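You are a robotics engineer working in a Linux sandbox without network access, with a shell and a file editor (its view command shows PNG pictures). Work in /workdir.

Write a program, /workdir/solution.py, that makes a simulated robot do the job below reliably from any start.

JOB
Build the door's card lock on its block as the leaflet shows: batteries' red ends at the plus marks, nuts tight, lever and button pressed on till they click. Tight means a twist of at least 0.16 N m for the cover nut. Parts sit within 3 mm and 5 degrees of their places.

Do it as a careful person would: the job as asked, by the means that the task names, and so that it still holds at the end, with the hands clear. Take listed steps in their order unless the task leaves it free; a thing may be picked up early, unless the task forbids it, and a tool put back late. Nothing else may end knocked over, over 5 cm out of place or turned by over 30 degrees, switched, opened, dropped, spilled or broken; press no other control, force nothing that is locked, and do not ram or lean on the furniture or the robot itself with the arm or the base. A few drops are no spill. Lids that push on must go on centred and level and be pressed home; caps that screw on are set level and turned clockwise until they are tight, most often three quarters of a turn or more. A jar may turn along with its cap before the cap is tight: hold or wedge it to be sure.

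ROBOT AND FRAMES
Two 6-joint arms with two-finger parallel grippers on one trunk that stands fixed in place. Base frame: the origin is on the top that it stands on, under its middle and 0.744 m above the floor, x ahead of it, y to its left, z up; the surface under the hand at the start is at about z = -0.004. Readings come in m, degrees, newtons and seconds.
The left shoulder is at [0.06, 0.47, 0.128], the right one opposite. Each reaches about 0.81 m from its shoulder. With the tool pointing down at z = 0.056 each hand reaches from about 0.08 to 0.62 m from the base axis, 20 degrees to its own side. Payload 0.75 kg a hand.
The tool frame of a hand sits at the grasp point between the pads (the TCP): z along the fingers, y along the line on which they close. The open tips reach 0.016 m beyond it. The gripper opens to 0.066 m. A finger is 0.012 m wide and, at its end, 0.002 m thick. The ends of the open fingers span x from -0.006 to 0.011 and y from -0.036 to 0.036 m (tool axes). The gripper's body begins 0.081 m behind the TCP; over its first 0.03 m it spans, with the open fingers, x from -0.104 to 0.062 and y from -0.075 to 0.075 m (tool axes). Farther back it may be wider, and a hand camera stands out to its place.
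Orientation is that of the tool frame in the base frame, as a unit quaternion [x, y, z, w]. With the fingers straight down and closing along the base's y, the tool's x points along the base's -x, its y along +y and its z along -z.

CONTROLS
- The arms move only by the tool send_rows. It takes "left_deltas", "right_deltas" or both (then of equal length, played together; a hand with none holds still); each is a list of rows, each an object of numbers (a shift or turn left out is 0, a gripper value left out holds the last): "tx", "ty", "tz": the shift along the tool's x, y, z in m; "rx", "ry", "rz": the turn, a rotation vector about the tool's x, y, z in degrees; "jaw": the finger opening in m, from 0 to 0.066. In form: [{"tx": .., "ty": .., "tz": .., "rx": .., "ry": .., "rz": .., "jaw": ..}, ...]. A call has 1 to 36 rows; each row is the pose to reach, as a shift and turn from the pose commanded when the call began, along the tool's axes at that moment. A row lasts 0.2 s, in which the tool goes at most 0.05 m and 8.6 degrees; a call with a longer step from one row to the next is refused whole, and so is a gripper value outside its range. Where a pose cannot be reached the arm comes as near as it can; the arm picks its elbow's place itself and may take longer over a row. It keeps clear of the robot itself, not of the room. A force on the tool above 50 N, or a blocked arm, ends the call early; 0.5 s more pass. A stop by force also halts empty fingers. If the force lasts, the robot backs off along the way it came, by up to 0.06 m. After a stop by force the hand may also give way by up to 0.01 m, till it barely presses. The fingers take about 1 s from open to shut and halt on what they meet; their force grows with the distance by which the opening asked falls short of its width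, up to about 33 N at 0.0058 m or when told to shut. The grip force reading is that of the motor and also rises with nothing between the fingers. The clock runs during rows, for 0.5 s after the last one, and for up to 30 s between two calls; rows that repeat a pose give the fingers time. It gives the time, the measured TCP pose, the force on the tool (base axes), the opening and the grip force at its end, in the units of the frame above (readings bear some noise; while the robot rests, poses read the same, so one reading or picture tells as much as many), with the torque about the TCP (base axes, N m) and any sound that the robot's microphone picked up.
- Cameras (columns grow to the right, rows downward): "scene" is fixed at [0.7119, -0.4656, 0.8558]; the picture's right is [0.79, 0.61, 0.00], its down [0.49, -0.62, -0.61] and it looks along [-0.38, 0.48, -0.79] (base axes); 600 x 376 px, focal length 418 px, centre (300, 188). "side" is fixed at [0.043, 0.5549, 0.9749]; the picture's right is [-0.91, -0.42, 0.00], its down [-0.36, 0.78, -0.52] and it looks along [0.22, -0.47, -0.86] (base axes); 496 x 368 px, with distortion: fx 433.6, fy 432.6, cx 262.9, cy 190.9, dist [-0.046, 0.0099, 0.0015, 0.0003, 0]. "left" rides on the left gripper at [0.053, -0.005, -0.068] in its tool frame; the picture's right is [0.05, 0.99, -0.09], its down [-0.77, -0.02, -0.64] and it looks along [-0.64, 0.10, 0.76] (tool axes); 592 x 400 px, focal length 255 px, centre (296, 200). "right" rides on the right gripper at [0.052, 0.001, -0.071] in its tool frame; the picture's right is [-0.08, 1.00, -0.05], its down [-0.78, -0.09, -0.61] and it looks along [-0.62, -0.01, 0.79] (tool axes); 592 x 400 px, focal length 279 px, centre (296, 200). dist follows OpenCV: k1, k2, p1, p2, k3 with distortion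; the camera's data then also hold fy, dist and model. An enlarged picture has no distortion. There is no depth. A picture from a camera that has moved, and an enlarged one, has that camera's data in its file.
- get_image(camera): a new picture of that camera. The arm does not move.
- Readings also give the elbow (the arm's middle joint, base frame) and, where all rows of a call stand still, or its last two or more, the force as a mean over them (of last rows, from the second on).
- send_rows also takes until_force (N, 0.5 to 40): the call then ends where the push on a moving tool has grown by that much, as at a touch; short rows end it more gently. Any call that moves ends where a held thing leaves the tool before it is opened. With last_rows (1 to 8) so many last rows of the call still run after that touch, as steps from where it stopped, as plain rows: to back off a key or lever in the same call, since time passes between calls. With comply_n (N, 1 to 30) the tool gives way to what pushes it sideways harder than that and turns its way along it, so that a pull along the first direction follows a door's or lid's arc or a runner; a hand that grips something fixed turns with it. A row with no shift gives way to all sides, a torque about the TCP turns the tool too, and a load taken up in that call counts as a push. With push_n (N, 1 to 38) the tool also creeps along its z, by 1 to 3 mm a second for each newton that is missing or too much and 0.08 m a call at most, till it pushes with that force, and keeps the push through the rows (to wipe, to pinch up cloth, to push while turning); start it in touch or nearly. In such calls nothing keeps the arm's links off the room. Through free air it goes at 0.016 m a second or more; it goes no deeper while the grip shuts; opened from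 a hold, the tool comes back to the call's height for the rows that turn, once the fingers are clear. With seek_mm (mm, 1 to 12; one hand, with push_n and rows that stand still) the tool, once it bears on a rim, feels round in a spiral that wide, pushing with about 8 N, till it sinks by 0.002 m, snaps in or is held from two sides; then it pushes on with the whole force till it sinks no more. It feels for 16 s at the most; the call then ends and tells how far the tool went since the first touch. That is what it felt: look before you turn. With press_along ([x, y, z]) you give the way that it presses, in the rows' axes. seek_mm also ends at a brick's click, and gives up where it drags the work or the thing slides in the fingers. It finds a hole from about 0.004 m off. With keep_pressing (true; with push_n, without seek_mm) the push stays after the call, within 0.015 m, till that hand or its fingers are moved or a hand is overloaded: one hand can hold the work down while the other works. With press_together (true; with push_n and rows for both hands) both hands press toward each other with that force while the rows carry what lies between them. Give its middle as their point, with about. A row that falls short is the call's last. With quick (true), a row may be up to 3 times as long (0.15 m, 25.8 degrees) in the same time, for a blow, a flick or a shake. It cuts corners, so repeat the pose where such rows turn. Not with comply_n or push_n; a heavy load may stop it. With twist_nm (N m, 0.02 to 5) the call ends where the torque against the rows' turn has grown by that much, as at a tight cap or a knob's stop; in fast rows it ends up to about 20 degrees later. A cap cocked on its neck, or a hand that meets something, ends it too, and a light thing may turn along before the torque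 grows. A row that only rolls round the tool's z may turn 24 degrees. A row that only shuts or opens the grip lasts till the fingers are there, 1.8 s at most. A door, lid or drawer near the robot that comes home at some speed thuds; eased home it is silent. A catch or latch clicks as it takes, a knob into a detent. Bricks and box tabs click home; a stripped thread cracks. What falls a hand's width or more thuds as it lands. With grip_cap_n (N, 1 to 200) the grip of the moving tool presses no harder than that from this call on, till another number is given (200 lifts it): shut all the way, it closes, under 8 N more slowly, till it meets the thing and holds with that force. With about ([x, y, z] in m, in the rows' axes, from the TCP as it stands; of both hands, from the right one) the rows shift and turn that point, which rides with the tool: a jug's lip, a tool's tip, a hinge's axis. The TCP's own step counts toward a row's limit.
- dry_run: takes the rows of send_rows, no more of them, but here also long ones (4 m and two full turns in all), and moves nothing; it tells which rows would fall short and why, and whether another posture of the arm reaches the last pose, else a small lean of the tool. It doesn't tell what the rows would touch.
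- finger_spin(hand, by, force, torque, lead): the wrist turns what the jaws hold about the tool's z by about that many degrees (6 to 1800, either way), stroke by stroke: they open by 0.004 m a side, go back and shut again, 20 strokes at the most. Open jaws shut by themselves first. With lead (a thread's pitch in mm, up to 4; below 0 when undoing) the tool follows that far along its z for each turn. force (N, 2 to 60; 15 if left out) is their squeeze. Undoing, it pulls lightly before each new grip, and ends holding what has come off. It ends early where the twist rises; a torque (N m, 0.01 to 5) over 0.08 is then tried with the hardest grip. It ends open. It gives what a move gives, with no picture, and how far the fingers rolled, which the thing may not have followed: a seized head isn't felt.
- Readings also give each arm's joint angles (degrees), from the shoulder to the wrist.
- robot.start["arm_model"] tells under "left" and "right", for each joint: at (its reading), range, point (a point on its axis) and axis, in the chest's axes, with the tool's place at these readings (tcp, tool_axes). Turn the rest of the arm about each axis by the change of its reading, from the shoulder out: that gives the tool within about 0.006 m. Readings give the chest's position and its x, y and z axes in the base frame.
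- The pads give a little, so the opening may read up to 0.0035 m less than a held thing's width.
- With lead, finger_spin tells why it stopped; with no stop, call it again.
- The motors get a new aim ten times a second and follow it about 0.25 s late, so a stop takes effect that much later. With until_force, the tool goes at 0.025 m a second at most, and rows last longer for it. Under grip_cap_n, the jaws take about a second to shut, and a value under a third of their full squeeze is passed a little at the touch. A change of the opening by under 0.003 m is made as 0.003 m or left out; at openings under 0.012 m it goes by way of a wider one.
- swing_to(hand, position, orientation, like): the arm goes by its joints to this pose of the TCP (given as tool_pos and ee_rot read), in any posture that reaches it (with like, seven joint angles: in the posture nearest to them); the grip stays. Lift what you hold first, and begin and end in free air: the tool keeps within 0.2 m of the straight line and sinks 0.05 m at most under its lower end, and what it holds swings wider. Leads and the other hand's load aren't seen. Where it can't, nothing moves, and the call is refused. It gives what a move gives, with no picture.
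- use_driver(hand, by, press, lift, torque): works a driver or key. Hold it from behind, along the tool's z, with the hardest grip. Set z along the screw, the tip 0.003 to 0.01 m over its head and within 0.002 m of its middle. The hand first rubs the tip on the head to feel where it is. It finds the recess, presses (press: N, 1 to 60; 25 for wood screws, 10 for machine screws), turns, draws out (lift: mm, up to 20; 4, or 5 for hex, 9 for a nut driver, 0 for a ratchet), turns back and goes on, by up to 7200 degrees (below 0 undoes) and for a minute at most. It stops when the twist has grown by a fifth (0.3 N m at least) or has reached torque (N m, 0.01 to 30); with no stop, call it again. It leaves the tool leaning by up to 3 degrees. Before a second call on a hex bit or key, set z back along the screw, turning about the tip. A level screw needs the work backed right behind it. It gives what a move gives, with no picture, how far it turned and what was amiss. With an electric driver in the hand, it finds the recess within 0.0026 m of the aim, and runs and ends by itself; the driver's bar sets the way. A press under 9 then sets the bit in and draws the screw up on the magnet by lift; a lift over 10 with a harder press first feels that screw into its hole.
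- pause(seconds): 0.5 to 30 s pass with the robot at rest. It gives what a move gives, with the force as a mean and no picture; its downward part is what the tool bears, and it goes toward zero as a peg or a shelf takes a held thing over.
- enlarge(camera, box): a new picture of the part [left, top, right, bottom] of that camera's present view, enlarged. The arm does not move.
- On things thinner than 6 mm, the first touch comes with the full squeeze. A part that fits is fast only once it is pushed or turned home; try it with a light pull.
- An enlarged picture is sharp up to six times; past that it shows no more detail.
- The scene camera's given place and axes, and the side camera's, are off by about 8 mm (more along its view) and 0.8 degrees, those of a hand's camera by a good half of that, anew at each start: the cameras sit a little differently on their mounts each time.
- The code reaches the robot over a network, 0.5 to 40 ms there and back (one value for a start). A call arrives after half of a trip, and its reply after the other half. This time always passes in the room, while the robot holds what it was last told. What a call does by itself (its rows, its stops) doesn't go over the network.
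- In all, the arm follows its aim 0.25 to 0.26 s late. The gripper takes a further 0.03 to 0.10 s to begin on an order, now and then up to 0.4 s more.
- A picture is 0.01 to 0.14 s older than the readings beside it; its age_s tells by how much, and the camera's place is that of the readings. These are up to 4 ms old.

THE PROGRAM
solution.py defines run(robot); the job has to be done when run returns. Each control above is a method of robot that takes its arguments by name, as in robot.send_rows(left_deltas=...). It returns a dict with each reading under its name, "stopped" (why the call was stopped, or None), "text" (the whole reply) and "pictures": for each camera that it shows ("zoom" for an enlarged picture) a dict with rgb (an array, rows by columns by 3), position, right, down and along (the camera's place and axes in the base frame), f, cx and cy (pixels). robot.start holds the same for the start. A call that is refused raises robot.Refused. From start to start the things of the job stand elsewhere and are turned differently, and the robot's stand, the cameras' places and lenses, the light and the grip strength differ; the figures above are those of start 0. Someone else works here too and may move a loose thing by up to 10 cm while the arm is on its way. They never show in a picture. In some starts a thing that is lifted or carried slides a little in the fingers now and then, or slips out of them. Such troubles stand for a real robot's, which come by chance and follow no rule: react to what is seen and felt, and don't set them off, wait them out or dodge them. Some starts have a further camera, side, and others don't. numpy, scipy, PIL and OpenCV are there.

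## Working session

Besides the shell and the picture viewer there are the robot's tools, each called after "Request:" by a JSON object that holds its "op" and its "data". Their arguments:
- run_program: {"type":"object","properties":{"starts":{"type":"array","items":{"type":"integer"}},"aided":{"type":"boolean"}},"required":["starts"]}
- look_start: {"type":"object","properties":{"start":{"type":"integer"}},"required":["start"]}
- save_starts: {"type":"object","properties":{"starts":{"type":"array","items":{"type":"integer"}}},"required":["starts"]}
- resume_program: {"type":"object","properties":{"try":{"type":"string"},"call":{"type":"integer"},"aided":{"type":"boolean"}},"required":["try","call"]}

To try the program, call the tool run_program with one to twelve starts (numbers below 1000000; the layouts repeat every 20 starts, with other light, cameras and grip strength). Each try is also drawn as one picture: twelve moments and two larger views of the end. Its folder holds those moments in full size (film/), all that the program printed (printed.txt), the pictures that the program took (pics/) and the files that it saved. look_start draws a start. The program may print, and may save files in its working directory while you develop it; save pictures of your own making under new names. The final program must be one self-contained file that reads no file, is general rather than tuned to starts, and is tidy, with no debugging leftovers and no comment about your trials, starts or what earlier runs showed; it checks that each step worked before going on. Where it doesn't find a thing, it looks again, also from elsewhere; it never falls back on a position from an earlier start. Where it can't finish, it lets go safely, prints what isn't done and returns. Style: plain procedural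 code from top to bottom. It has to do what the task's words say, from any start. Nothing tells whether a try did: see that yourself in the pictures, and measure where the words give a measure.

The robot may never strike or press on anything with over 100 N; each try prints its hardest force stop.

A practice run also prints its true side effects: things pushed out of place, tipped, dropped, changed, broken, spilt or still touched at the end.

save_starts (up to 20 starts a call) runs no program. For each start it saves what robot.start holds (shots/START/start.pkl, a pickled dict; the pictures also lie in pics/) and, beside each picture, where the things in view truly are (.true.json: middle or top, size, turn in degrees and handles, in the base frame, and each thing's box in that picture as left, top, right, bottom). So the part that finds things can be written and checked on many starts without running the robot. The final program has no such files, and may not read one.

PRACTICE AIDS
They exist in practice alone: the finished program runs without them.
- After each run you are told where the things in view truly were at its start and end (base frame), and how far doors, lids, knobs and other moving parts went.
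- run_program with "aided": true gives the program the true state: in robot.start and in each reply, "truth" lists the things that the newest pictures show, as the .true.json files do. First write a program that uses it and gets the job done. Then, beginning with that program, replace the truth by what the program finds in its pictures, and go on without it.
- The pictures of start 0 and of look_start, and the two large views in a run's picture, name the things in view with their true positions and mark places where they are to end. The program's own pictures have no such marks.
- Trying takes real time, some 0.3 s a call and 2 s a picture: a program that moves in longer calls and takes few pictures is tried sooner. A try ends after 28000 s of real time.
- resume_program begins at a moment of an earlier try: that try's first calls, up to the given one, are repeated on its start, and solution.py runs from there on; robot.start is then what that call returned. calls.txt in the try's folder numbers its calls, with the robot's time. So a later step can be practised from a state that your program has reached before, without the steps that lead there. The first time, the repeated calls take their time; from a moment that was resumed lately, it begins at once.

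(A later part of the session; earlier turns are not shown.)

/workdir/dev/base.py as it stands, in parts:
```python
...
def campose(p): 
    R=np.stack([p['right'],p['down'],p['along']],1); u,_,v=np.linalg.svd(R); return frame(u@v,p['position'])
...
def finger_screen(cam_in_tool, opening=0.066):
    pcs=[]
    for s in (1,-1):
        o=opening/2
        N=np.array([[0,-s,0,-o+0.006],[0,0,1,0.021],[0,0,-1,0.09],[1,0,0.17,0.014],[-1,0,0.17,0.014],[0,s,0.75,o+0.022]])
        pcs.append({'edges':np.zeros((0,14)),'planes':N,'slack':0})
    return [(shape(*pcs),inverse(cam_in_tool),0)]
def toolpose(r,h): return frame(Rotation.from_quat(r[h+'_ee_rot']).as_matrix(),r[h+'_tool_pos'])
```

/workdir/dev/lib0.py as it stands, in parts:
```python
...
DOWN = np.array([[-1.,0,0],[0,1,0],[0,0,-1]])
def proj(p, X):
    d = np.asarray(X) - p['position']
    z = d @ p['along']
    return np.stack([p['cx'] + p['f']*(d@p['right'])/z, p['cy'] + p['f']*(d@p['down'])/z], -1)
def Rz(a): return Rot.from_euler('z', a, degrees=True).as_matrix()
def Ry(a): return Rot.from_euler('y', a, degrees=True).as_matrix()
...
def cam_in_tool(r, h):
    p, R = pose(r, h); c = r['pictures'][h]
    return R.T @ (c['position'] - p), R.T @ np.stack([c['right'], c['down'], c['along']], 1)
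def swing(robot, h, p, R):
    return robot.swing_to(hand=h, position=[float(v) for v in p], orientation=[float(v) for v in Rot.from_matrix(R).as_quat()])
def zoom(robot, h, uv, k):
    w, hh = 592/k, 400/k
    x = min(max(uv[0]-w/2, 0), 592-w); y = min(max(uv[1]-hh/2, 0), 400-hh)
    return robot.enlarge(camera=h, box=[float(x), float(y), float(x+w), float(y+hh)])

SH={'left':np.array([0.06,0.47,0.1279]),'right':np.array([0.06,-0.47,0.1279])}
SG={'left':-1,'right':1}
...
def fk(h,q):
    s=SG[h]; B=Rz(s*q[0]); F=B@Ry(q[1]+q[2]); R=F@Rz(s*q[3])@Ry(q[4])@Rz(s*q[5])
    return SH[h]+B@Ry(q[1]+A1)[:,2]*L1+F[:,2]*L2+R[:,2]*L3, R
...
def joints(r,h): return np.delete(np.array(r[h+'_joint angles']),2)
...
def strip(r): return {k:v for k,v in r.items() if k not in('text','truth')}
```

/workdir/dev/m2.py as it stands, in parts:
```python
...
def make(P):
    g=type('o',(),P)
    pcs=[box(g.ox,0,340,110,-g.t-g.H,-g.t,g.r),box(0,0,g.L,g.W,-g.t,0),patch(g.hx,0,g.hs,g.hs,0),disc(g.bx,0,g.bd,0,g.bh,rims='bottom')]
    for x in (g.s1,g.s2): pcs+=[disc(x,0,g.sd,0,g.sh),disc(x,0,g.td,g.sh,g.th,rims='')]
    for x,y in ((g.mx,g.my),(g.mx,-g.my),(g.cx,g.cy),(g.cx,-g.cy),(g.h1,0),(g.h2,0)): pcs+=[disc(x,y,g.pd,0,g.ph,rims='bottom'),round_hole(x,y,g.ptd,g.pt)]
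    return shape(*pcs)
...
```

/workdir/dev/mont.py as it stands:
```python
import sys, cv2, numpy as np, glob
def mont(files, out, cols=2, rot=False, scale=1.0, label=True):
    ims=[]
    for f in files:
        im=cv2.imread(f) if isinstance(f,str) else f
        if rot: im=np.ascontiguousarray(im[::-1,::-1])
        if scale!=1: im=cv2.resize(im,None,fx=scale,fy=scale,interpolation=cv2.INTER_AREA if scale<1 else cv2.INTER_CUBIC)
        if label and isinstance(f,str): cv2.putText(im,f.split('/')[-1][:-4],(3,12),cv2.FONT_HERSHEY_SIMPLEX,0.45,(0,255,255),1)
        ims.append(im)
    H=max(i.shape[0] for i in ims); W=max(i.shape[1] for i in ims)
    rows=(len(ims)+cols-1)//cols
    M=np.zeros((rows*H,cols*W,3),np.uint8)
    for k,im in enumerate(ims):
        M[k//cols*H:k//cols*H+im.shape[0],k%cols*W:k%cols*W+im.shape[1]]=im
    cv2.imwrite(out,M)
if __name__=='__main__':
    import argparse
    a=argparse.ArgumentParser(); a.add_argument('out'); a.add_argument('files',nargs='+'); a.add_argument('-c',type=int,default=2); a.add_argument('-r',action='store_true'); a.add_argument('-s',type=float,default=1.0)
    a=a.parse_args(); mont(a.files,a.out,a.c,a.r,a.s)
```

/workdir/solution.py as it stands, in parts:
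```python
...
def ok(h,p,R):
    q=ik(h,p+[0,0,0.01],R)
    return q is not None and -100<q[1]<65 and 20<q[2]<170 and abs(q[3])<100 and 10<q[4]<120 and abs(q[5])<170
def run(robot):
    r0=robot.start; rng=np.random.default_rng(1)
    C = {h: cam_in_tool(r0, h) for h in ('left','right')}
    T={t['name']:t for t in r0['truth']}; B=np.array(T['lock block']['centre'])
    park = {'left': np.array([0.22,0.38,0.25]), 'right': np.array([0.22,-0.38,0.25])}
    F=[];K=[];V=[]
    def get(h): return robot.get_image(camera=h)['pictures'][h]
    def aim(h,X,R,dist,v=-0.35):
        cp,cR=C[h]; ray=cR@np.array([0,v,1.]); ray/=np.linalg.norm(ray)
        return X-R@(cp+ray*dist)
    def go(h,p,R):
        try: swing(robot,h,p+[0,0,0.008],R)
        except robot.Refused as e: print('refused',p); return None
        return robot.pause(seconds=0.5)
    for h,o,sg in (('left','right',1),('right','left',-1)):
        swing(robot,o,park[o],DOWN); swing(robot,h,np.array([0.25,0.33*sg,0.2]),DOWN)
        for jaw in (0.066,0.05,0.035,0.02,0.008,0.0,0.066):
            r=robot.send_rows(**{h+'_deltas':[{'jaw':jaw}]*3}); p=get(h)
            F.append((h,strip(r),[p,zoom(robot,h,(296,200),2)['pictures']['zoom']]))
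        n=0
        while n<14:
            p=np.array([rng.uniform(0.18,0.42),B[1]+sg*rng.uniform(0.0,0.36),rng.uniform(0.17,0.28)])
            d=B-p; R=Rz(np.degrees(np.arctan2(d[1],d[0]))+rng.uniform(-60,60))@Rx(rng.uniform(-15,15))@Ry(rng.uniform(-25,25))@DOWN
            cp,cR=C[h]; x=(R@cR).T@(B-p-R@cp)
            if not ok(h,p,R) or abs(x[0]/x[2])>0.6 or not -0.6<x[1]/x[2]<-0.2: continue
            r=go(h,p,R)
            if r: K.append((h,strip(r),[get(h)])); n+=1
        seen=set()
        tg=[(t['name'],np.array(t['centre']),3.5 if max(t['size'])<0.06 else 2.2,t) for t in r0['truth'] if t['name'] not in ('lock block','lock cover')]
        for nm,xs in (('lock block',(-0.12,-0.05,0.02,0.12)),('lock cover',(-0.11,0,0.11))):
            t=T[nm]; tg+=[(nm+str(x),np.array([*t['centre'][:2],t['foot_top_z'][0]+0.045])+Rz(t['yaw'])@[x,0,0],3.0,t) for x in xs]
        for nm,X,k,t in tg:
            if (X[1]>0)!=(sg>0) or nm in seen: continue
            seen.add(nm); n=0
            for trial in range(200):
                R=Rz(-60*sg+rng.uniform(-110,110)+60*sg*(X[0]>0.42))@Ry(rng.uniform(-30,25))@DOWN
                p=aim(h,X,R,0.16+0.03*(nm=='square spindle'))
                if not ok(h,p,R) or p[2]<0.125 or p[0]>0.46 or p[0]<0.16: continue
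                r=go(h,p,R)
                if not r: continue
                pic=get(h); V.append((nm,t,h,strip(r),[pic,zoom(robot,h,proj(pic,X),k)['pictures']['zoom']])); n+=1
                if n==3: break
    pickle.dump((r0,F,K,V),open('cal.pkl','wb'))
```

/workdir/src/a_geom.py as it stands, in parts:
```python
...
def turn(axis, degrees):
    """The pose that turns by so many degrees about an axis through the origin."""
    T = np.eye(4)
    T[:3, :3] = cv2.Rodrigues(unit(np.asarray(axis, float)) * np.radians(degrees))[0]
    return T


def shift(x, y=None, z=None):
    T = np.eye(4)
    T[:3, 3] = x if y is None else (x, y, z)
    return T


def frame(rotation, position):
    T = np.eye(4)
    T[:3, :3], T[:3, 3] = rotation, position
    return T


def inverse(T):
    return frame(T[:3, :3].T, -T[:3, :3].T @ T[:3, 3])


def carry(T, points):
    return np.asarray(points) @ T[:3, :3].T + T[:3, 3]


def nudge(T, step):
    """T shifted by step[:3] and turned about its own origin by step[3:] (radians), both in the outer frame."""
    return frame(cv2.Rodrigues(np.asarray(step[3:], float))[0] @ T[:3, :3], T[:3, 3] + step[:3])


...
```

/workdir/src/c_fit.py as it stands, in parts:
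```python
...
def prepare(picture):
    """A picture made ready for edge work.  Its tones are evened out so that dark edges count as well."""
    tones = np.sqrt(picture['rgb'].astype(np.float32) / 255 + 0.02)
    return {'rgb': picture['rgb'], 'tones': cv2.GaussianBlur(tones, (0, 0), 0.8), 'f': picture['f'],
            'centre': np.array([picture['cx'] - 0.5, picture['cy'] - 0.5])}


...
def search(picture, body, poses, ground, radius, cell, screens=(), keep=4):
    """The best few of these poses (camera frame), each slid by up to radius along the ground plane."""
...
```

```bash
cd /workdir && python3 - <<'E'
s=open('solution.py').read()
head=s[:s.index('def run(robot):')]
open('dev/head0.py','w').write(head)
open('solution.py','w').write(head+'''
def run(robot):
    r0=robot.start; rng=np.random.default_rng(2)
    C = {h: cam_in_tool(r0, h) for h in ('left','right')}
    park = {'left': np.array([0.22,0.38,0.25]), 'right': np.array([0.22,-0.38,0.25])}
    S=[];V=[]; T={}
    def note(r):
        for t in r.get('truth',[]): T[(t['name'],round(t['centre'][0],2),round(t['centre'][1],2))]=t
    def get(h):
        r=robot.get_image(camera=h); note(r); return r['pictures'][h]
    def aim(h,X,R,dist,v=-0.4):
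        cp,cR=C[h]; ray=cR@np.array([0,v,1.]); ray/=np.linalg.norm(ray)
        return X-R@(cp+ray*dist)
    def go(h,p,R):
        try: swing(robot,h,p+[0,0,0.008],R)
        except robot.Refused as e: print('refused',p); return None
        return robot.pause(seconds=0.5)
    note(r0)
    for h,o,sg in (('left','right',1),('right','left',-1)):
        swing(robot,o,park[o],DOWN)
        for y in (0.08,0.24,0.40):
            R=Rz(-90*sg)@Ry(12)@DOWN
            p=aim(h,np.array([0.33,y*sg,0]),R,0.30)
            r=go(h,p,R)
            if r: S.append((h,strip(r),[get(h)]+[zoom(robot,h,(u,100),2)['pictures']['zoom'] for u in (148,444)]))
        done=[]
        for t in list(T.values()):
            X=np.array(t['centre']); nm=t['name']
            if nm in ('lock block','lock cover','square spindle') or 'board' in nm or max(t['size'])>0.2: continue
            if (X[1]>0)!=(sg>0) or any(np.linalg.norm(X-d)<0.012 for d in done): continue
            done.append(X); n=0
            k=5 if max(t['size'])<0.03 else 4 if max(t['size'])<0.06 else 2.8 if max(t['size'])<0.1 else 2
            for trial in range(400):
                R=Rz(-60*sg+rng.uniform(-130,130))@Ry(rng.uniform(-45,20))@DOWN
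                p=aim(h,X,R,0.195)
                if not ok(h,p,R) or p[2]<0.115 or p[0]>0.44+0.15*(abs(p[1])>0.38) or p[0]<0.14: continue
                r=go(h,p,R)
                if not r: continue
                pic=get(h); V.append((nm,t,h,strip(r),[pic,zoom(robot,h,proj(pic,X),k)['pictures']['zoom']])); n+=1
                if n==(2 if nm=='lock battery' else 4): break
    pickle.dump((r0,S,V,list(T.values())),open('parts.pkl','wb'))
''')
E
cat > dev/m3.py <<'E'
exec(open('/workdir/dev/base.py').read())
from lib0 import joints
P,_=pickle.load(open('dev/blockviews.pkl','rb'))
exec(open('dev/m2.py').read().split('\n',2)[2].split('body=make')[0]); body=make(P)
views=[]; t0=time.time()
for st in (2,8,13,6):
    s,F,K,V=pickle.load(open(f'runs/011_start{st}/cal.pkl','rb'))
    t=[t for t in s['truth'] if t['name']=='lock block'][0]
    B=shift(t['centre'][0],t['centre'][1],t['foot_top_z'][0]+0.042)@turn(EZ,t['yaw'])
    for i,(h,r,ps) in enumerate(K+[v[2:] for v in V if 'block' in v[0]]):
        C=campose(ps[0]); X=inverse(C)@B; scr=finger_screen(inverse(toolpose(r,h))@C); pp=[prepare(p) for p in ps]
        near=X@shift(np.clip(inverse(X)[0,3],-0.15,0.15),0,0)
        best=None
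        for sc,Y in search(pp[0],body,[near@turn(EZ,a)@inverse(near)@X for a in range(-8,9,2)],near,0.04,2*MM,scr,6):
            o=fit(pp[:1],body,Y,scr,reach=10*MM)
            if best is None or o[1]>best[1]: best=o
        best=fit(pp,body,best[0],scr,reach=2*MM)
        views.append([ps,best[0],scr,(st,i),h,r,C,B,best[1],best[2]])
    print(st,np.round([v[8] for v in views if v[3][0]==st],2))
pickle.dump(views,open('dev/blockviews2.pkl','wb')); print(time.time()-t0)
E
python3 dev/m3.py
```

```text
2 [0.53 0.48 0.57 0.57 0.57 0.71 0.64 0.67 0.6  0.62 0.61 0.56 0.59 0.58 0.57 0.48 0.51 0.64 0.32 0.54 0.56 0.51 0.51 0.56 0.6  0.53 0.58 0.51 0.65 0.57 0.6  0.64 0.61 0.61 0.6  0.7  0.67 0.59 0.67
 0.56]
8 [0.61 0.49 0.52 0.45 0.43 0.48 0.41 0.48 0.46 0.49 0.47 0.43 0.49 0.49 0.65 0.58 0.58 0.66 0.64 0.54 0.63 0.63 0.73 0.49 0.63 0.6  0.62 0.56 0.6  0.54 0.56 0.6  0.5  0.66 0.62 0.62 0.62 0.58 0.64
 0.62]
13 [0.59 0.7  0.52 0.49 0.51 0.49 0.58 0.61 0.52 0.69 0.59 0.49 0.55 0.62 0.56 0.48 0.49 0.5  0.49 0.53 0.49 0.56 0.52 0.51 0.56 0.49 0.58 0.47 0.55 0.67 0.72 0.64 0.55 0.64 0.57 0.66 0.59 0.63 0.56
 0.6 ]
6 [0.67 0.59 0.51 0.65 0.54 0.57 0.61 0.54 0.62 0.56 0.56 0.57 0.56 0.6  0.59 0.49 0.35 0.4  0.58 0.57 0.55 0.31 0.52 0.5  0.5  0.65 0.61 0.47 0.65 0.67 0.74 0.59 0.61 0.57 0.21 0.62 0.63 0.59 0.59
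 0.63]
22.828564405441284
```

Request:
{"op": "run_program", "data": {"starts": [2,8,13,6,0,19], "aided": true}}

```text
start 2: the program ran to its end; ended at 153 s after 212 calls; force stops 0; side effects: none; picture: runs/013_start2/film.png
truly, at the start (base frame, m): square spindle middle [0.431, 0.189, 0.038], turned -87.0 degrees; spring cassette middle [0.281, 0.296, 0.01], turned -85.0 degrees; clutch wheel middle [0.314, 0.163, 0.01], turned 20.0 degrees; bolt bush middle [0.364, 0.32, 0.01], turned -162.0 degrees; lock motor middle [0.291, 0.226, 0.014], turned -49.0 degrees; reader circuit middle [0.475, 0.291, 0.012], turned -127.0 degrees; battery holder middle [0.458, -0.395, 0.011], turned -132.0 degrees; lock battery middle [0.224, -0.371, 0.011], turned -169.0 degrees; lock battery middle [0.37, -0.332, 0.011], turned 3.0 degrees; lock battery middle [0.259, -0.241, 0.011], turned 20.0 degrees; lock cover middle [0.255, -0.065, 0.025], turned 94.0 degrees; cover nut middle [0.288, -0.302, 0.012], turned 133.0 degrees; cover nut middle [0.342, -0.408, 0.012], turned -128.0 degrees; bolt button middle [0.373, -0.39, 0.015], turned 91.0 degrees; lock lever middle [0.19, 0.175, 0.016], turned 31.0 degrees; lock block middle [0.4, -0.054, 0.046], turned -86.0 degrees
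truly, at the end (base frame, m): square spindle middle [0.431, 0.189, 0.038], turned -87.0 degrees; spring cassette middle [0.281, 0.296, 0.01], turned -85.0 degrees; clutch wheel middle [0.314, 0.163, 0.01], turned 20.0 degrees; bolt bush middle [0.364, 0.32, 0.01], turned -162.0 degrees; lock motor middle [0.291, 0.226, 0.014], turned -49.0 degrees; reader circuit middle [0.475, 0.291, 0.012], turned -127.0 degrees; battery holder middle [0.458, -0.395, 0.011], turned -132.0 degrees; lock battery middle [0.224, -0.371, 0.011], turned -169.0 degrees; lock battery middle [0.37, -0.332, 0.011], turned 3.0 degrees; lock battery middle [0.259, -0.241, 0.011], turned 20.0 degrees; lock cover middle [0.255, -0.065, 0.025], turned 94.0 degrees; cover nut middle [0.288, -0.302, 0.012], turned 133.0 degrees; cover nut middle [0.342, -0.408, 0.012], turned -128.0 degrees; bolt button middle [0.373, -0.39, 0.015], turned 91.0 degrees; lock lever middle [0.19, 0.175, 0.016], turned 31.0 degrees; lock block middle [0.4, -0.054, 0.046], turned -86.0 degrees
refused [0.32732744 0.04328657 0.22029453]

start 8: the program ran to its end; ended at 158 s after 212 calls; force stops 0; side effects: none; picture: runs/013_start8/film.png
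truly, at the start (base frame, m): square spindle middle [0.452, 0.278, 0.038], turned -93.0 degrees; spring cassette middle [0.496, 0.417, 0.01], turned -135.0 degrees; clutch wheel middle [0.276, 0.306, 0.01], turned 127.0 degrees; bolt bush middle [0.182, 0.243, 0.01], turned -139.0 degrees; lock motor middle [0.177, 0.183, 0.014], turned -111.0 degrees; reader circuit middle [0.408, 0.379, 0.012], turned -123.0 degrees; battery holder middle [0.393, -0.294, 0.011], turned -117.0 degrees; lock battery middle [0.474, -0.269, 0.011], turned -104.0 degrees; lock battery middle [0.206, -0.153, 0.011], turned 49.0 degrees; lock battery middle [0.403, -0.2, 0.011], turned -69.0 degrees; lock cover middle [0.26, 0.036, 0.025], turned 86.0 degrees; cover nut middle [0.296, -0.219, 0.012], turned -41.0 degrees; cover nut middle [0.299, -0.279, 0.012], turned 153.0 degrees; bolt button middle [0.309, -0.371, 0.004], turned 34.0 degrees; lock lever middle [0.229, 0.313, 0.022], turned 177.0 degrees; lock block middle [0.391, 0.041, 0.046], turned -93.0 degrees
truly, at the end (base frame, m): square spindle middle [0.452, 0.278, 0.038], turned -93.0 degrees; spring cassette middle [0.496, 0.417, 0.01], turned -135.0 degrees; clutch wheel middle [0.276, 0.306, 0.01], turned 127.0 degrees; bolt bush middle [0.182, 0.243, 0.01], turned -139.0 degrees; lock motor middle [0.177, 0.183, 0.014], turned -111.0 degrees; reader circuit middle [0.408, 0.379, 0.012], turned -123.0 degrees; battery holder middle [0.393, -0.294, 0.011], turned -117.0 degrees; lock battery middle [0.474, -0.269, 0.011], turned -104.0 degrees; lock battery middle [0.206, -0.153, 0.011], turned 49.0 degrees; lock battery middle [0.403, -0.2, 0.011], turned -69.0 degrees; lock cover middle [0.26, 0.036, 0.025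], turned 86.0 degrees; cover nut middle [0.296, -0.219, 0.012], turned -41.0 degrees; cover nut middle [0.299, -0.279, 0.012], turned 153.0 degrees; bolt button middle [0.309, -0.371, 0.004], turned 34.0 degrees; lock lever middle [0.229, 0.313, 0.022], turned 177.0 degrees; lock block middle [0.391, 0.041, 0.046], turned -93.0 degrees
refused [ 0.35516156 -0.03535599  0.22268573]

start 13: the program ran to its end; ended at 143 s after 196 calls; force stops 0; side effects: none; picture: runs/013_start13/film.png
truly, at the start (base frame, m): square spindle middle [0.501, 0.265, 0.043], turned -168.0 degrees; spring cassette middle [0.273, 0.42, 0.015], turned 1.0 degrees; clutch wheel middle [0.453, 0.289, 0.015], turned 86.0 degrees; bolt bush middle [0.483, 0.404, 0.016], turned -114.0 degrees; lock motor middle [0.547, 0.274, 0.02], turned 100.0 degrees; reader circuit middle [0.348, 0.428, 0.018], turned 21.0 degrees; battery holder middle [0.432, -0.335, 0.017], turned -163.0 degrees; lock battery middle [0.334, -0.215, 0.016], turned -173.0 degrees; lock battery middle [0.193, -0.134, 0.016], turned 170.0 degrees; lock battery middle [0.241, -0.183, 0.016], turned 85.0 degrees; lock cover middle [0.23, 0.044, 0.03], turned -100.0 degrees; cover nut middle [0.254, -0.241, 0.018], turned -90.0 degrees; cover nut middle [0.285, -0.275, 0.018], turned -106.0 degrees; bolt button middle [0.337, -0.32, 0.021], turned 169.0 degrees; lock lever middle [0.262, 0.331, 0.022], turned 96.0 degrees; lock block middle [0.424, 0.032, 0.052], turned -97.0 degrees
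truly, at the end (base frame, m): square spindle middle [0.501, 0.265, 0.043], turned -168.0 degrees; spring cassette middle [0.273, 0.42, 0.015], turned 1.0 degrees; clutch wheel middle [0.453, 0.289, 0.015], turned 86.0 degrees; bolt bush middle [0.483, 0.404, 0.016], turned -114.0 degrees; lock motor middle [0.547, 0.274, 0.02], turned 100.0 degrees; reader circuit middle [0.348, 0.428, 0.018], turned 21.0 degrees; battery holder middle [0.432, -0.335, 0.017], turned -163.0 degrees; lock battery middle [0.334, -0.215, 0.016], turned -173.0 degrees; lock battery middle [0.193, -0.134, 0.016], turned 170.0 degrees; lock battery middle [0.241, -0.183, 0.016], turned 85.0 degrees; lock cover middle [0.23, 0.044, 0.03], turned -100.0 degrees; cover nut middle [0.254, -0.241, 0.018], turned -90.0 degrees; cover nut middle [0.285, -0.275, 0.018], turned -106.0 degrees; bolt button middle [0.337, -0.32, 0.021], turned 169.0 degrees; lock lever middle [0.262, 0.331, 0.022], turned 96.0 degrees; lock block middle [0.424, 0.032, 0.052], turned -97.0 degrees
refused [ 0.33151585 -0.0389048   0.22601388]

start 6: the program ran to its end; ended at 155 s after 212 calls; force stops 0; side effects: none; picture: runs/013_start6/film.png
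truly, at the start (base frame, m): square spindle middle [0.424, 0.245, 0.042], turned -22.0 degrees; spring cassette middle [0.488, 0.381, 0.014], turned -26.0 degrees; clutch wheel middle [0.15, 0.048, 0.014], turned -68.0 degrees; bolt bush middle [0.411, 0.391, 0.015], turned -125.0 degrees; lock motor middle [0.267, 0.221, 0.019], turned 160.0 degrees; reader circuit middle [0.323, 0.359, 0.017], turned -38.0 degrees; battery holder middle [0.352, -0.418, 0.01], turned -31.0 degrees; lock battery middle [0.129, -0.179, 0.015], turned 122.0 degrees; lock battery middle [0.481, -0.342, 0.004], turned 21.0 degrees; lock battery middle [0.281, -0.265, 0.015], turned 146.0 degrees; lock cover middle [0.213, 0.019, 0.029], turned 86.0 degrees; cover nut middle [0.188, -0.226, 0.017], turned -101.0 degrees; cover nut middle [0.135, -0.304, 0.017], turned -46.0 degrees; bolt button middle [0.233, -0.398, 0.01], turned -15.0 degrees; lock lever middle [0.185, 0.314, 0.021], turned 60.0 degrees; lock block middle [0.358, 0.009, 0.051], turned -94.0 degrees
truly, at the end (base frame, m): square spindle middle [0.424, 0.245, 0.042], turned -22.0 degrees; spring cassette middle [0.488, 0.381, 0.014], turned -26.0 degrees; clutch wheel middle [0.15, 0.048, 0.014], turned -68.0 degrees; bolt bush middle [0.411, 0.391, 0.015], turned -125.0 degrees; lock motor middle [0.267, 0.221, 0.019], turned 160.0 degrees; reader circuit middle [0.323, 0.359, 0.017], turned -38.0 degrees; battery holder middle [0.352, -0.418, 0.01], turned -31.0 degrees; lock battery middle [0.129, -0.179, 0.015], turned 122.0 degrees; lock battery middle [0.481, -0.342, 0.004], turned 21.0 degrees; lock battery middle [0.281, -0.265, 0.015], turned 146.0 degrees; lock cover middle [0.213, 0.019, 0.029],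 turned 86.0 degrees; cover nut middle [0.188, -0.226, 0.017], turned -101.0 degrees; cover nut middle [0.135, -0.304, 0.017], turned -46.0 degrees; bolt button middle [0.233, -0.398, 0.01], turned -15.0 degrees; lock lever middle [0.185, 0.314, 0.021], turned 60.0 degrees; door lock work board middle [0.298, 0.013, 0.014], turned -94.0 degrees
refused [0.34827962 0.0389159  0.22348831]

start 0: the program ran to its end; ended at 148 s after 208 calls; force stops 0; side effects: none; picture: runs/013_start0/film.png
truly, at the start (base frame, m): square spindle middle [0.427, 0.303, 0.041], turned -14.0 degrees; spring cassette middle [0.4, 0.454, 0.008], turned -47.0 degrees; clutch wheel middle [0.473, 0.341, 0.013], turned -128.0 degrees; bolt bush middle [0.455, 0.377, 0.013], turned 87.0 degrees; lock motor middle [0.33, 0.246, 0.017], turned -178.0 degrees; reader circuit middle [0.218, 0.402, 0.015], turned -77.0 degrees; battery holder middle [0.241, -0.255, 0.014], turned -178.0 degrees; lock battery middle [0.501, -0.234, 0.013], turned 60.0 degrees; lock battery middle [0.326, -0.142, 0.013], turned 176.0 degrees; lock battery middle [0.205, -0.038, 0.013], turned -137.0 degrees; lock cover middle [0.277, 0.041, 0.028], turned 98.0 degrees; cover nut middle [0.321, -0.198, 0.015], turned -21.0 degrees; cover nut middle [0.331, -0.375, 0.006], turned 45.0 degrees; bolt button middle [0.386, -0.377, 0.007], turned 86.0 degrees; lock lever middle [0.172, 0.268, 0.016], turned -60.0 degrees; lock block middle [0.412, 0.048, 0.049], turned -87.0 degrees
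truly, at the end (base frame, m): square spindle middle [0.427, 0.303, 0.041], turned -14.0 degrees; spring cassette middle [0.4, 0.454, 0.008], turned -47.0 degrees; clutch wheel middle [0.473, 0.341, 0.013], turned -128.0 degrees; bolt bush middle [0.455, 0.377, 0.013], turned 87.0 degrees; lock motor middle [0.33, 0.246, 0.017], turned -178.0 degrees; reader circuit middle [0.218, 0.402, 0.015], turned -77.0 degrees; battery holder middle [0.241, -0.255, 0.014], turned -178.0 degrees; lock battery middle [0.501, -0.234, 0.013], turned 60.0 degrees; lock battery middle [0.326, -0.142, 0.013], turned 176.0 degrees; lock battery middle [0.205, -0.038, 0.013], turned -137.0 degrees; lock cover middle [0.277, 0.041, 0.028], turned 98.0 degrees; cover nut middle [0.321, -0.198, 0.015], turned -21.0 degrees; cover nut middle [0.331, -0.375, 0.006], turned 45.0 degrees; bolt button middle [0.386, -0.377, 0.007], turned 86.0 degrees; lock lever middle [0.172, 0.268, 0.016], turned -60.0 degrees; lock block middle [0.412, 0.048, 0.049], turned -87.0 degrees

start 19: the program ran to its end; ended at 155 s after 212 calls; force stops 0; side effects: none; picture: runs/013_start19/film.png
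truly, at the start (base frame, m): square spindle middle [0.464, 0.285, 0.043], turned 102.0 degrees; spring cassette middle [0.524, 0.41, 0.015], turned 73.0 degrees; clutch wheel middle [0.381, 0.313, 0.015], turned -52.0 degrees; bolt bush middle [0.331, 0.459, 0.01], turned 123.0 degrees; lock motor middle [0.414, 0.354, 0.02], turned -48.0 degrees; reader circuit middle [0.394, 0.466, 0.012], turned 164.0 degrees; battery holder middle [0.334, -0.358, 0.012], turned 75.0 degrees; lock battery middle [0.172, -0.19, 0.016], turned 98.0 degrees; lock battery middle [0.332, -0.229, 0.016], turned 160.0 degrees; lock battery middle [0.212, -0.119, 0.016], turned 71.0 degrees; lock cover middle [0.212, 0.089, 0.03], turned 69.0 degrees; cover nut middle [0.25, -0.196, 0.018], turned -48.0 degrees; cover nut middle [0.248, -0.249, 0.018], turned 46.0 degrees; bolt button middle [0.294, -0.297, 0.021], turned -61.0 degrees; lock lever middle [0.296, 0.293, 0.021], turned 59.0 degrees; lock block middle [0.39, 0.052, 0.051], turned -96.0 degrees
truly, at the end (base frame, m): square spindle middle [0.464, 0.285, 0.043], turned 102.0 degrees; spring cassette middle [0.524, 0.41, 0.015], turned 73.0 degrees; clutch wheel middle [0.381, 0.313, 0.015], turned -52.0 degrees; bolt bush middle [0.331, 0.459, 0.01], turned 123.0 degrees; lock motor middle [0.414, 0.354, 0.02], turned -48.0 degrees; reader circuit middle [0.394, 0.466, 0.012], turned 164.0 degrees; battery holder middle [0.334, -0.358, 0.012], turned 75.0 degrees; lock battery middle [0.172, -0.19, 0.016], turned 98.0 degrees; lock battery middle [0.332, -0.229, 0.016], turned 160.0 degrees; lock battery middle [0.212, -0.119, 0.016], turned 71.0 degrees; lock cover middle [0.212, 0.089, 0.03], turned 69.0 degrees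; cover nut middle [0.25, -0.196, 0.018], turned -48.0 degrees; cover nut middle [0.248, -0.249, 0.018], turned 46.0 degrees; bolt button middle [0.294, -0.297, 0.021], turned -61.0 degrees; lock lever middle [0.296, 0.293, 0.021], turned 59.0 degrees; door lock work board middle [0.33, 0.058, 0.015], turned -96.0 degrees
refused [ 0.32338888 -0.02317973  0.21914698]
```

```bash
cd /workdir && cat > dev/k2.py <<'E'
exec(open('/workdir/dev/base.py').read())
from lib0 import fk, ik, joints, SH, SG, Rz, Ry
from scipy.optimize import least_squares
views=pickle.load(open('dev/blockviews2.pkl','rb'))
def FK(h,q): p,R=fk(h,q); return frame(R,p)
def tau(h,q):
    out=[]
    s=SG[h]
    def U(q):
        p,R=fk(h,q); w=p-R[:,2]*0.1997; e=SH[h]+(Rz(s*q[0])@Ry(q[1]+11.31))[:,2]*0.306
        return 0.9*e[2]+0.5*w[2]+0.7*(w+R[:,2]*0.09)[2]
    return np.array([(U(q+np.eye(6)[j]*0.01)-U(q))/np.radians(0.01) for j in range(6)])*9.81
def model(x,h,q,mount,mode):
    dq=x[:6].copy()
    if mode>=1: dq+=x[12:18]*tau(h,q)
    return FK(h,q+dq)@mount@nudge(np.eye(4),np.r_[x[6:9]*MM,np.radians(x[9:12])])
for mode in (0,1):
  for st in (2,8,13,6):
    L=[v for v in views if v[3][0]==st and v[8]>0.44]
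    D=[(v[4],joints(v[5],v[4]),inverse(toolpose(v[5],v[4]))@v[6],v[1],toolpose(v[5],v[4])) for v in L]; B0=L[0][7]
    def res(x,pr=True):
        B=nudge(B0,np.r_[x[36:39]*MM,0,0,np.radians(x[39])]); out=[]
        for h,q,m,X,Tr in D:
            m2=inverse(FK(h,q))@Tr@m
            C=model(x[:18] if h=='left' else x[18:36],h,q,m,mode)
            g=gap(B,C@X); out.append(np.r_[g[:3]/MM,np.degrees(g[3:])*4])
        if not pr: return np.array(out)/[1,1,1,4,4,4]
        w=np.r_[np.ones(6)/2,np.ones(3)/4,np.ones(3)/.5,np.ones(6)/1]
        return np.r_[np.ravel(out),x[:18]*w,x[18:36]*w,x[36:39]/0.5,x[39]/0.5]
    r=least_squares(res,np.zeros(40),loss='soft_l1',f_scale=2); e=res(r.x,False)
    print(mode,st,'rms',np.sqrt((e**2).mean(0)),'raw',np.sqrt((res(0*r.x,False)**2).mean(0)))
    print('   L',r.x[:6],r.x[6:12],r.x[12:18]);print('   R',r.x[18:24],r.x[24:30],r.x[30:36],r.x[36:])
E
python3 dev/k2.py
```

```text
0 2 rms [0.54 0.57 0.6  0.15 0.31 0.12] raw [7.07 6.49 5.5  1.83 1.22 2.85]
   L [-0.28  0.02  0.35  0.99 -0.07  0.64] [-7.69 -0.67 -3.41 -0.61 -0.27 -0.12] [-0.  0. -0.  0. -0.  0.]
   R [ 0.37  0.34 -0.22 -1.66  1.42 -3.65] [-3.3  -2.43  3.38 -0.59  0.09 -0.06] [-0.  0.  0. -0.  0.  0.] [-0.74 -1.22  0.65  0.24]
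0 8 rms [0.61 0.59 0.71 0.2  0.32 0.13] raw [7.38 9.56 7.46 2.59 3.02 2.92]
   L [-0.01  0.42 -0.45 -0.65  1.27  1.86] [ 1.9  -2.54 -9.41 -0.53  0.03 -0.12] [ 0.  0. -0.  0.  0. -0.]
   R [-1.87 -0.93  0.73  5.17  0.1   2.15] [-4.22  0.49  2.24 -0.43  0.12  0.24] [-0.  0. -0. -0. -0. -0.] [-0.29  1.05  1.22  0.28]
0 13 rms [0.8  0.59 0.95 0.32 0.48 0.12] raw [5.59 8.57 6.57 1.79 1.08 0.81]
   L [-0.53  0.09  0.35 -0.01  0.55  1.28] [-1.78 -4.38 -1.86 -0.18 -0.2  -0.23] [ 0.  0. -0. -0. -0.  0.]
   R [-0.44 -0.31  0.6   2.71 -1.49 -0.9 ] [-1.35 -2.48  2.04 -0.41 -0.04 -0.09] [ 0. -0.  0. -0. -0.  0.] [0.9  2.35 1.15 0.8 ]
0 6 rms [0.64 0.73 0.69 0.23 0.35 0.12] raw [ 8.67 10.94  8.36  2.75  1.72  3.93]
   L [ 0.59 -0.15  0.42 -0.97 -2.36 -1.25] [-1.19 -1.2  -2.31 -0.39  0.12  0.21] [-0. -0. -0.  0.  0.  0.]
   R [-0.35 -0.54  0.8   1.75 -2.56  5.34] [ -5.28  -0.33 -12.06  -0.31   0.15   0.46] [ 0.  0.  0. -0. -0. -0.] [ 5.26  1.02  1.22 -0.06]
1 2 rms [0.49 0.55 0.45 0.15 0.32 0.11] raw [7.07 6.49 5.5  1.83 1.22 2.85]
   L [-0.36 -0.18  0.78  1.   -0.04  0.63] [-7.62 -1.16 -2.89 -0.66 -0.28 -0.13] [ 0.   -0.01  0.11 -0.4  -0.43 -0.  ]
   R [ 0.39  0.9  -0.59 -1.69  1.54 -3.69] [-3.3  -2.69  3.56 -0.64  0.12 -0.04] [ 0.    0.05  0.   -0.05 -0.55 -0.  ] [-0.31 -0.41  0.46  0.31]
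1 8 rms [0.57 0.53 0.6  0.22 0.32 0.13] raw [7.38 9.56 7.46 2.59 3.02 2.92]
   L [ 0.03  0.86 -0.07 -0.65  1.3   1.86] [ 1.9  -2.57 -9.47 -0.55  0.03 -0.12] [-0.    0.04  0.16  0.11 -0.32 -0.  ]
   R [-1.89 -1.4   0.66  5.12  0.15  2.16] [-4.33  0.04  3.01 -0.48  0.15  0.25] [ 0.   -0.05 -0.05 -0.59 -0.11 -0.  ] [-0.25  0.42  0.94  0.25]
1 13 rms [0.81 0.58 0.89 0.33 0.48 0.12] raw [5.59 8.57 6.57 1.79 1.08 0.81]
   L [-0.4   0.48  0.54 -0.    0.55  1.32] [-1.86 -4.27 -1.95 -0.19 -0.18 -0.21] [ 0.    0.03  0.12  0.26 -0.45 -0.  ]
   R [-0.48 -1.1   1.94  2.71 -1.63 -0.85] [-1.18 -2.97  2.49 -0.41 -0.09 -0.12] [ 0.   -0.06  0.23 -0.24 -0.11 -0.  ] [0.5  0.88 1.05 0.71]
1 6 rms [0.66 0.81 0.57 0.24 0.36 0.12] raw [ 8.67 10.94  8.36  2.75  1.72  3.93]
   L [ 0.76 -0.42  0.48 -0.98 -2.3  -1.09] [-1.36 -1.69 -1.81 -0.46  0.15  0.23] [-0.   -0.02 -0.02 -0.59  0.13  0.  ]
   R [-0.24 -1.52  1.23  1.78 -2.64  5.42] [ -4.94  -1.05 -11.42  -0.34   0.1    0.42] [-0.   -0.09  0.02 -0.31 -0.41 -0.  ] [ 3.6   0.82  0.98 -0.05]
```

```bash
cd /workdir && cat > dev/t.py <<'E'
exec(open('/workdir/dev/base.py').read())
s,F,K,V=pickle.load(open('runs/011_start2/cal.pkl','rb'))
ims=[]
for i in (0,2,4,7+1):
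    h,r,ps=F[i]; print(h,r[h+'_opening'],(inverse(toolpose(r,h))@campose(ps[0]))[:3,3]*1000)
    im=cv2.cvtColor(ps[1]['rgb'],cv2.COLOR_RGB2BGR); im=(255*(im/255.)**0.5).astype(np.uint8); ims.append(im)
mont(ims,'v/a.png',2,rot=False,scale=1.3)
E
python3 dev/t.py
```

```text
left 0.066 [ 56.17  -5.97 -69.39]
left 0.035 [ 56.13  -6.07 -69.4 ]
left 0.008 [ 56.17  -5.97 -69.39]
right 0.05 [ 55.24  -0.33 -69.99]
```

View /workdir/v/a.png

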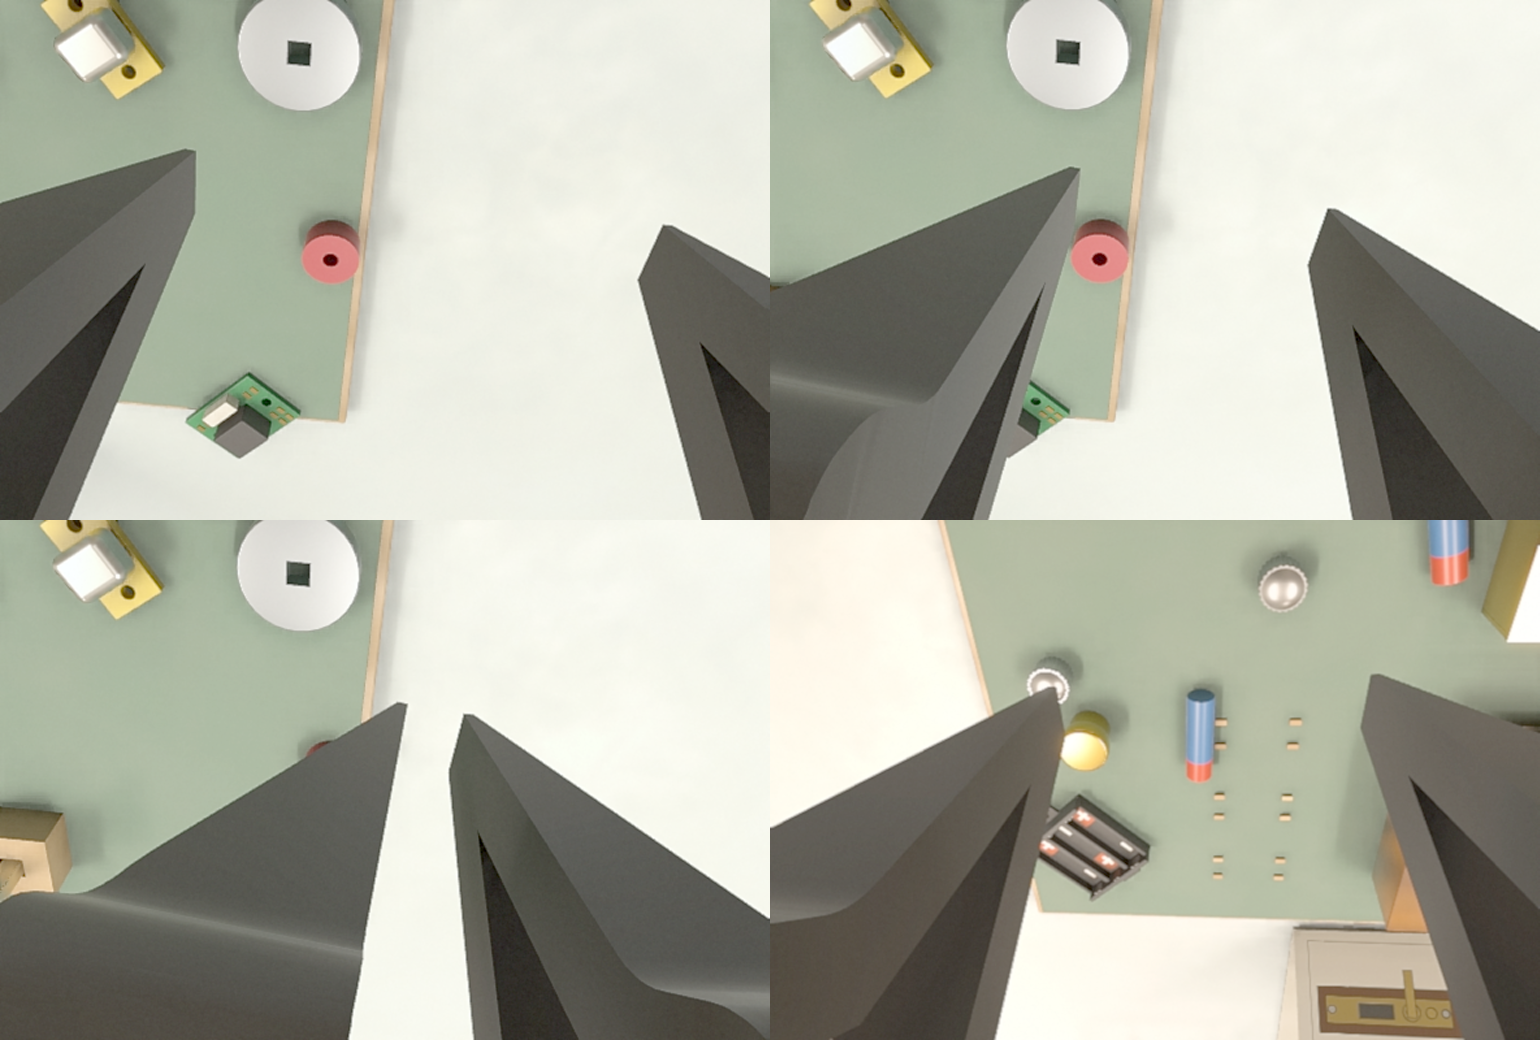

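```bash
cd /workdir && cat > dev/t.py <<'E'
exec(open('/workdir/dev/base.py').read())
s,F,K,V=pickle.load(open('runs/011_start2/cal.pkl','rb'))
def back(i,uv,y,corr):
    h,r,ps=F[i]; M=inverse(toolpose(r,h))@campose(ps[0])@nudge(np.eye(4),np.r_[np.array(corr[:3])*MM,np.radians(corr[3:])]); p=ps[1]
    d=M[:3,:3]@np.array([(uv[0]/1.3-p['cx'])/p['f'],(uv[1]/1.3-p['cy'])/p['f'],1]); return (M[:3,3]+d*(y*MM-M[1,3])/d[1])*1000
c=[-7.69,-0.67,-3.41,-0.61,-0.27,-0.12]
for uv in ((195,152),(195,212),(69,519),(0,304),(143,266),(33,519),(0,413)): print('L',back(0,uv,-33,c))
for uv in ((663,226),(639,280),(702,519),(701,343),(738,519),(769,418)): print('R',back(0,uv,33,c))
for uv in ((309,170),(162,398)): print('L35',back(2,uv,-17.5,c))
E
python3 dev/t.py
```

```text
L [  8.08 -33.    17.48]
L [ -2.28 -33.    18.51]
L [ -4.3  -33.   -31.68]
L [ 25.49 -33.   -37.08]
L [  6.79 -33.    -7.42]
L [  4.14 -33.   -37.54]
L [ 18.05 -33.   -39.25]
R [ 9.17 33.   15.69]
R [-0.26 33.   15.36]
R [ -7.28  33.   -20.68]
R [ 5.36 33.   -4.81]
R [ -1.54  33.   -24.67]
R [  9.16  33.   -20.33]
L35 [  6.33 -17.5   20.88]
L35 [ 42.88 -17.5  -58.78]
```

```bash
cd /workdir && cat > dev/t.py <<'E'
exec(open('/workdir/dev/base.py').read())
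from scipy.optimize import least_squares
s,F,K,V=pickle.load(open('runs/011_start2/cal.pkl','rb'))
h,r,ps=F[0]; M0=inverse(toolpose(r,h))@campose(ps[0]); p=ps[1]
obs=[('A',-33,195,152),('B',-33,195,212),('V',-33,143,266),('A',33,663,226),('B',33,639,280),('V',33,701,343),('A',-17.5,309,170),('V',-17.5,275,283),('A',17.5,559,209),('B',17.5,538,264),('V',17.5,584,327),('A',-4,406,185),('A',4,465,194),('B',4,449,250),('V',4,481,315)]
def res(x):
    M=M0@nudge(np.eye(4),np.r_[x[:3]*MM,np.radians(x[3:6])]); P={'A':x[6:8],'B':x[8:10],'V':x[10:12]}; o=[]
    for k,y,u,v in obs:
        c=carry(inverse(M),np.array([P[k][0],y,P[k][1]])*MM); o+=[p['cx']+p['f']*c[0]/c[2]-u/1.3,p['cy']+p['f']*c[1]/c[2]-v/1.3]
    return np.r_[o,(x[:3]-[-7.7,-.7,-3.4])/[4,1,1],x[3:6]/0.4]
r_=least_squares(res,np.r_[np.zeros(6),8,16,-2,16,5,-5]); x=r_.x; print(x,np.abs(r_.fun).max())
M=M0@nudge(np.eye(4),np.r_[x[:3]*MM,np.radians(x[3:6])])
def back(uv,y):
    d=M[:3,:3]@np.array([(uv[0]/1.3-p['cx'])/p['f'],(uv[1]/1.3-p['cy'])/p['f'],1]); return (M[:3,3]+d*(y*MM-M[1,3])/d[1])*1000
for uv in ((195,152),(195,212),(69,519),(0,304),(143,266),(33,519),(0,413)): print('L',back(uv,-33))
for uv in ((663,226),(639,280),(702,519),(701,343),(738,519),(769,418)): print('R',back(uv,33))
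for uv in ((309,170),(162,398)): print('L35',back(uv,-17.5))
for uv in ((559,209),(660,462)): print('R35',back(uv,17.5))
for y in (-35,-45,-50,-55,-60): print(y,back((186,150),y),back((0,203),y))
E
python3 dev/t.py
```

```text
[-7.09 -0.69 -3.4   0.08 -0.55  0.01 10.14 16.44  0.47 16.71  6.9  -5.53] 8.358753884558439
L [  9.49 -33.    17.63]
L [ -0.66 -33.    18.52]
L [ -3.94 -33.   -30.84]
L [ 25.66 -33.   -36.3 ]
L [  7.64 -33.    -6.79]
L [  4.29 -33.   -36.7 ]
L [ 18.14 -33.   -38.45]
R [10.   33.   16.61]
R [ 0.5  33.   16.46]
R [ -6.76  33.   -19.73]
R [ 6.03 33.   -3.99]
R [ -1.01  33.   -23.83]
R [  9.76  33.   -19.66]
L35 [  8.64 -17.5   19.21]
L35 [ 41.03 -17.5  -56.61]
R35 [10.47 17.5  15.89]
R35 [ 12.15  17.5  -29.64]
-35 [  7.77 -35.    21.  ] [ 29.38 -35.   -30.69]
-45 [-15.16 -45.    63.91] [ 16.43 -45.   -11.66]
-50 [-26.63 -50.    85.36] [  9.95 -50.    -2.15]
-55 [-38.1  -55.   106.82] [  3.47 -55.     7.37]
-60 [-49.57 -60.   128.27] [ -3.   -60.    16.88]
```

```bash
cd /workdir && cat > dev/t.py <<'E'
exec(open('/workdir/dev/base.py').read())
from scipy.optimize import least_squares
s,F,K,V=pickle.load(open('runs/011_start2/cal.pkl','rb'))
print([f[1]['left_opening'] for f in F[:7]])
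h,r,ps=F[0]; M0=inverse(toolpose(r,h))@campose(ps[0]); p=ps[1]
obs=[('A',-33,195,152),('B',-33,195,212),('V',-33,143,266),('A',33,663,226),('B',33,639,280),('V',33,701,343),('A',-17.5,309,170),('V',-17.5,275,283),('A',17.5,559,209),('B',17.5,538,264),('V',17.5,584,327),('A',-4,406,185),('A',4,465,194),('B',4,449,250),('V',4,481,315)]
def res(x):
    M=M0@nudge(np.eye(4),np.r_[x[:3]*MM,np.radians(x[3:6])]); P={'A':x[6:9],'B':x[9:12],'V':x[12:15]}; o=[]
    for k,y,u,v in obs:
        c=carry(inverse(M),np.array([P[k][0],y+np.sign(y)*P[k][1],P[k][2]])*MM); o+=[p['cx']+p['f']*c[0]/c[2]-u/1.3,p['cy']+p['f']*c[1]/c[2]-v/1.3]
    return np.r_[o,(x[:3]-[-7.7,-.7,-3.4])/[4,1,1],x[3:6]/0.4]
r_=least_squares(res,np.r_[np.zeros(6),8,0,16,-2,0,16,5,0,-5]); x=r_.x; print(x,'\n',r_.fun[:30].reshape(-1,2).T)
E
python3 dev/t.py
```

```text
[0.066, 0.05, 0.035, 0.02, 0.008, 0.0, 0.0659]
[-8.68 -0.71 -3.41 -0.03  0.14  0.11  9.49  0.21 17.15  0.54 -0.24 16.14  3.07  2.09 -0.91] 
 [[-0.18 -0.15  0.75 -0.04 -0.02 -0.03  0.13 -0.75 -0.26  0.31  0.52  0.13  0.35 -0.31 -0.46]
 [-0.04  0.43 -0.58 -0.41 -0.81  1.01 -0.07  0.54  0.07 -0.06  0.62  0.11  0.35  0.38 -1.54]]
```

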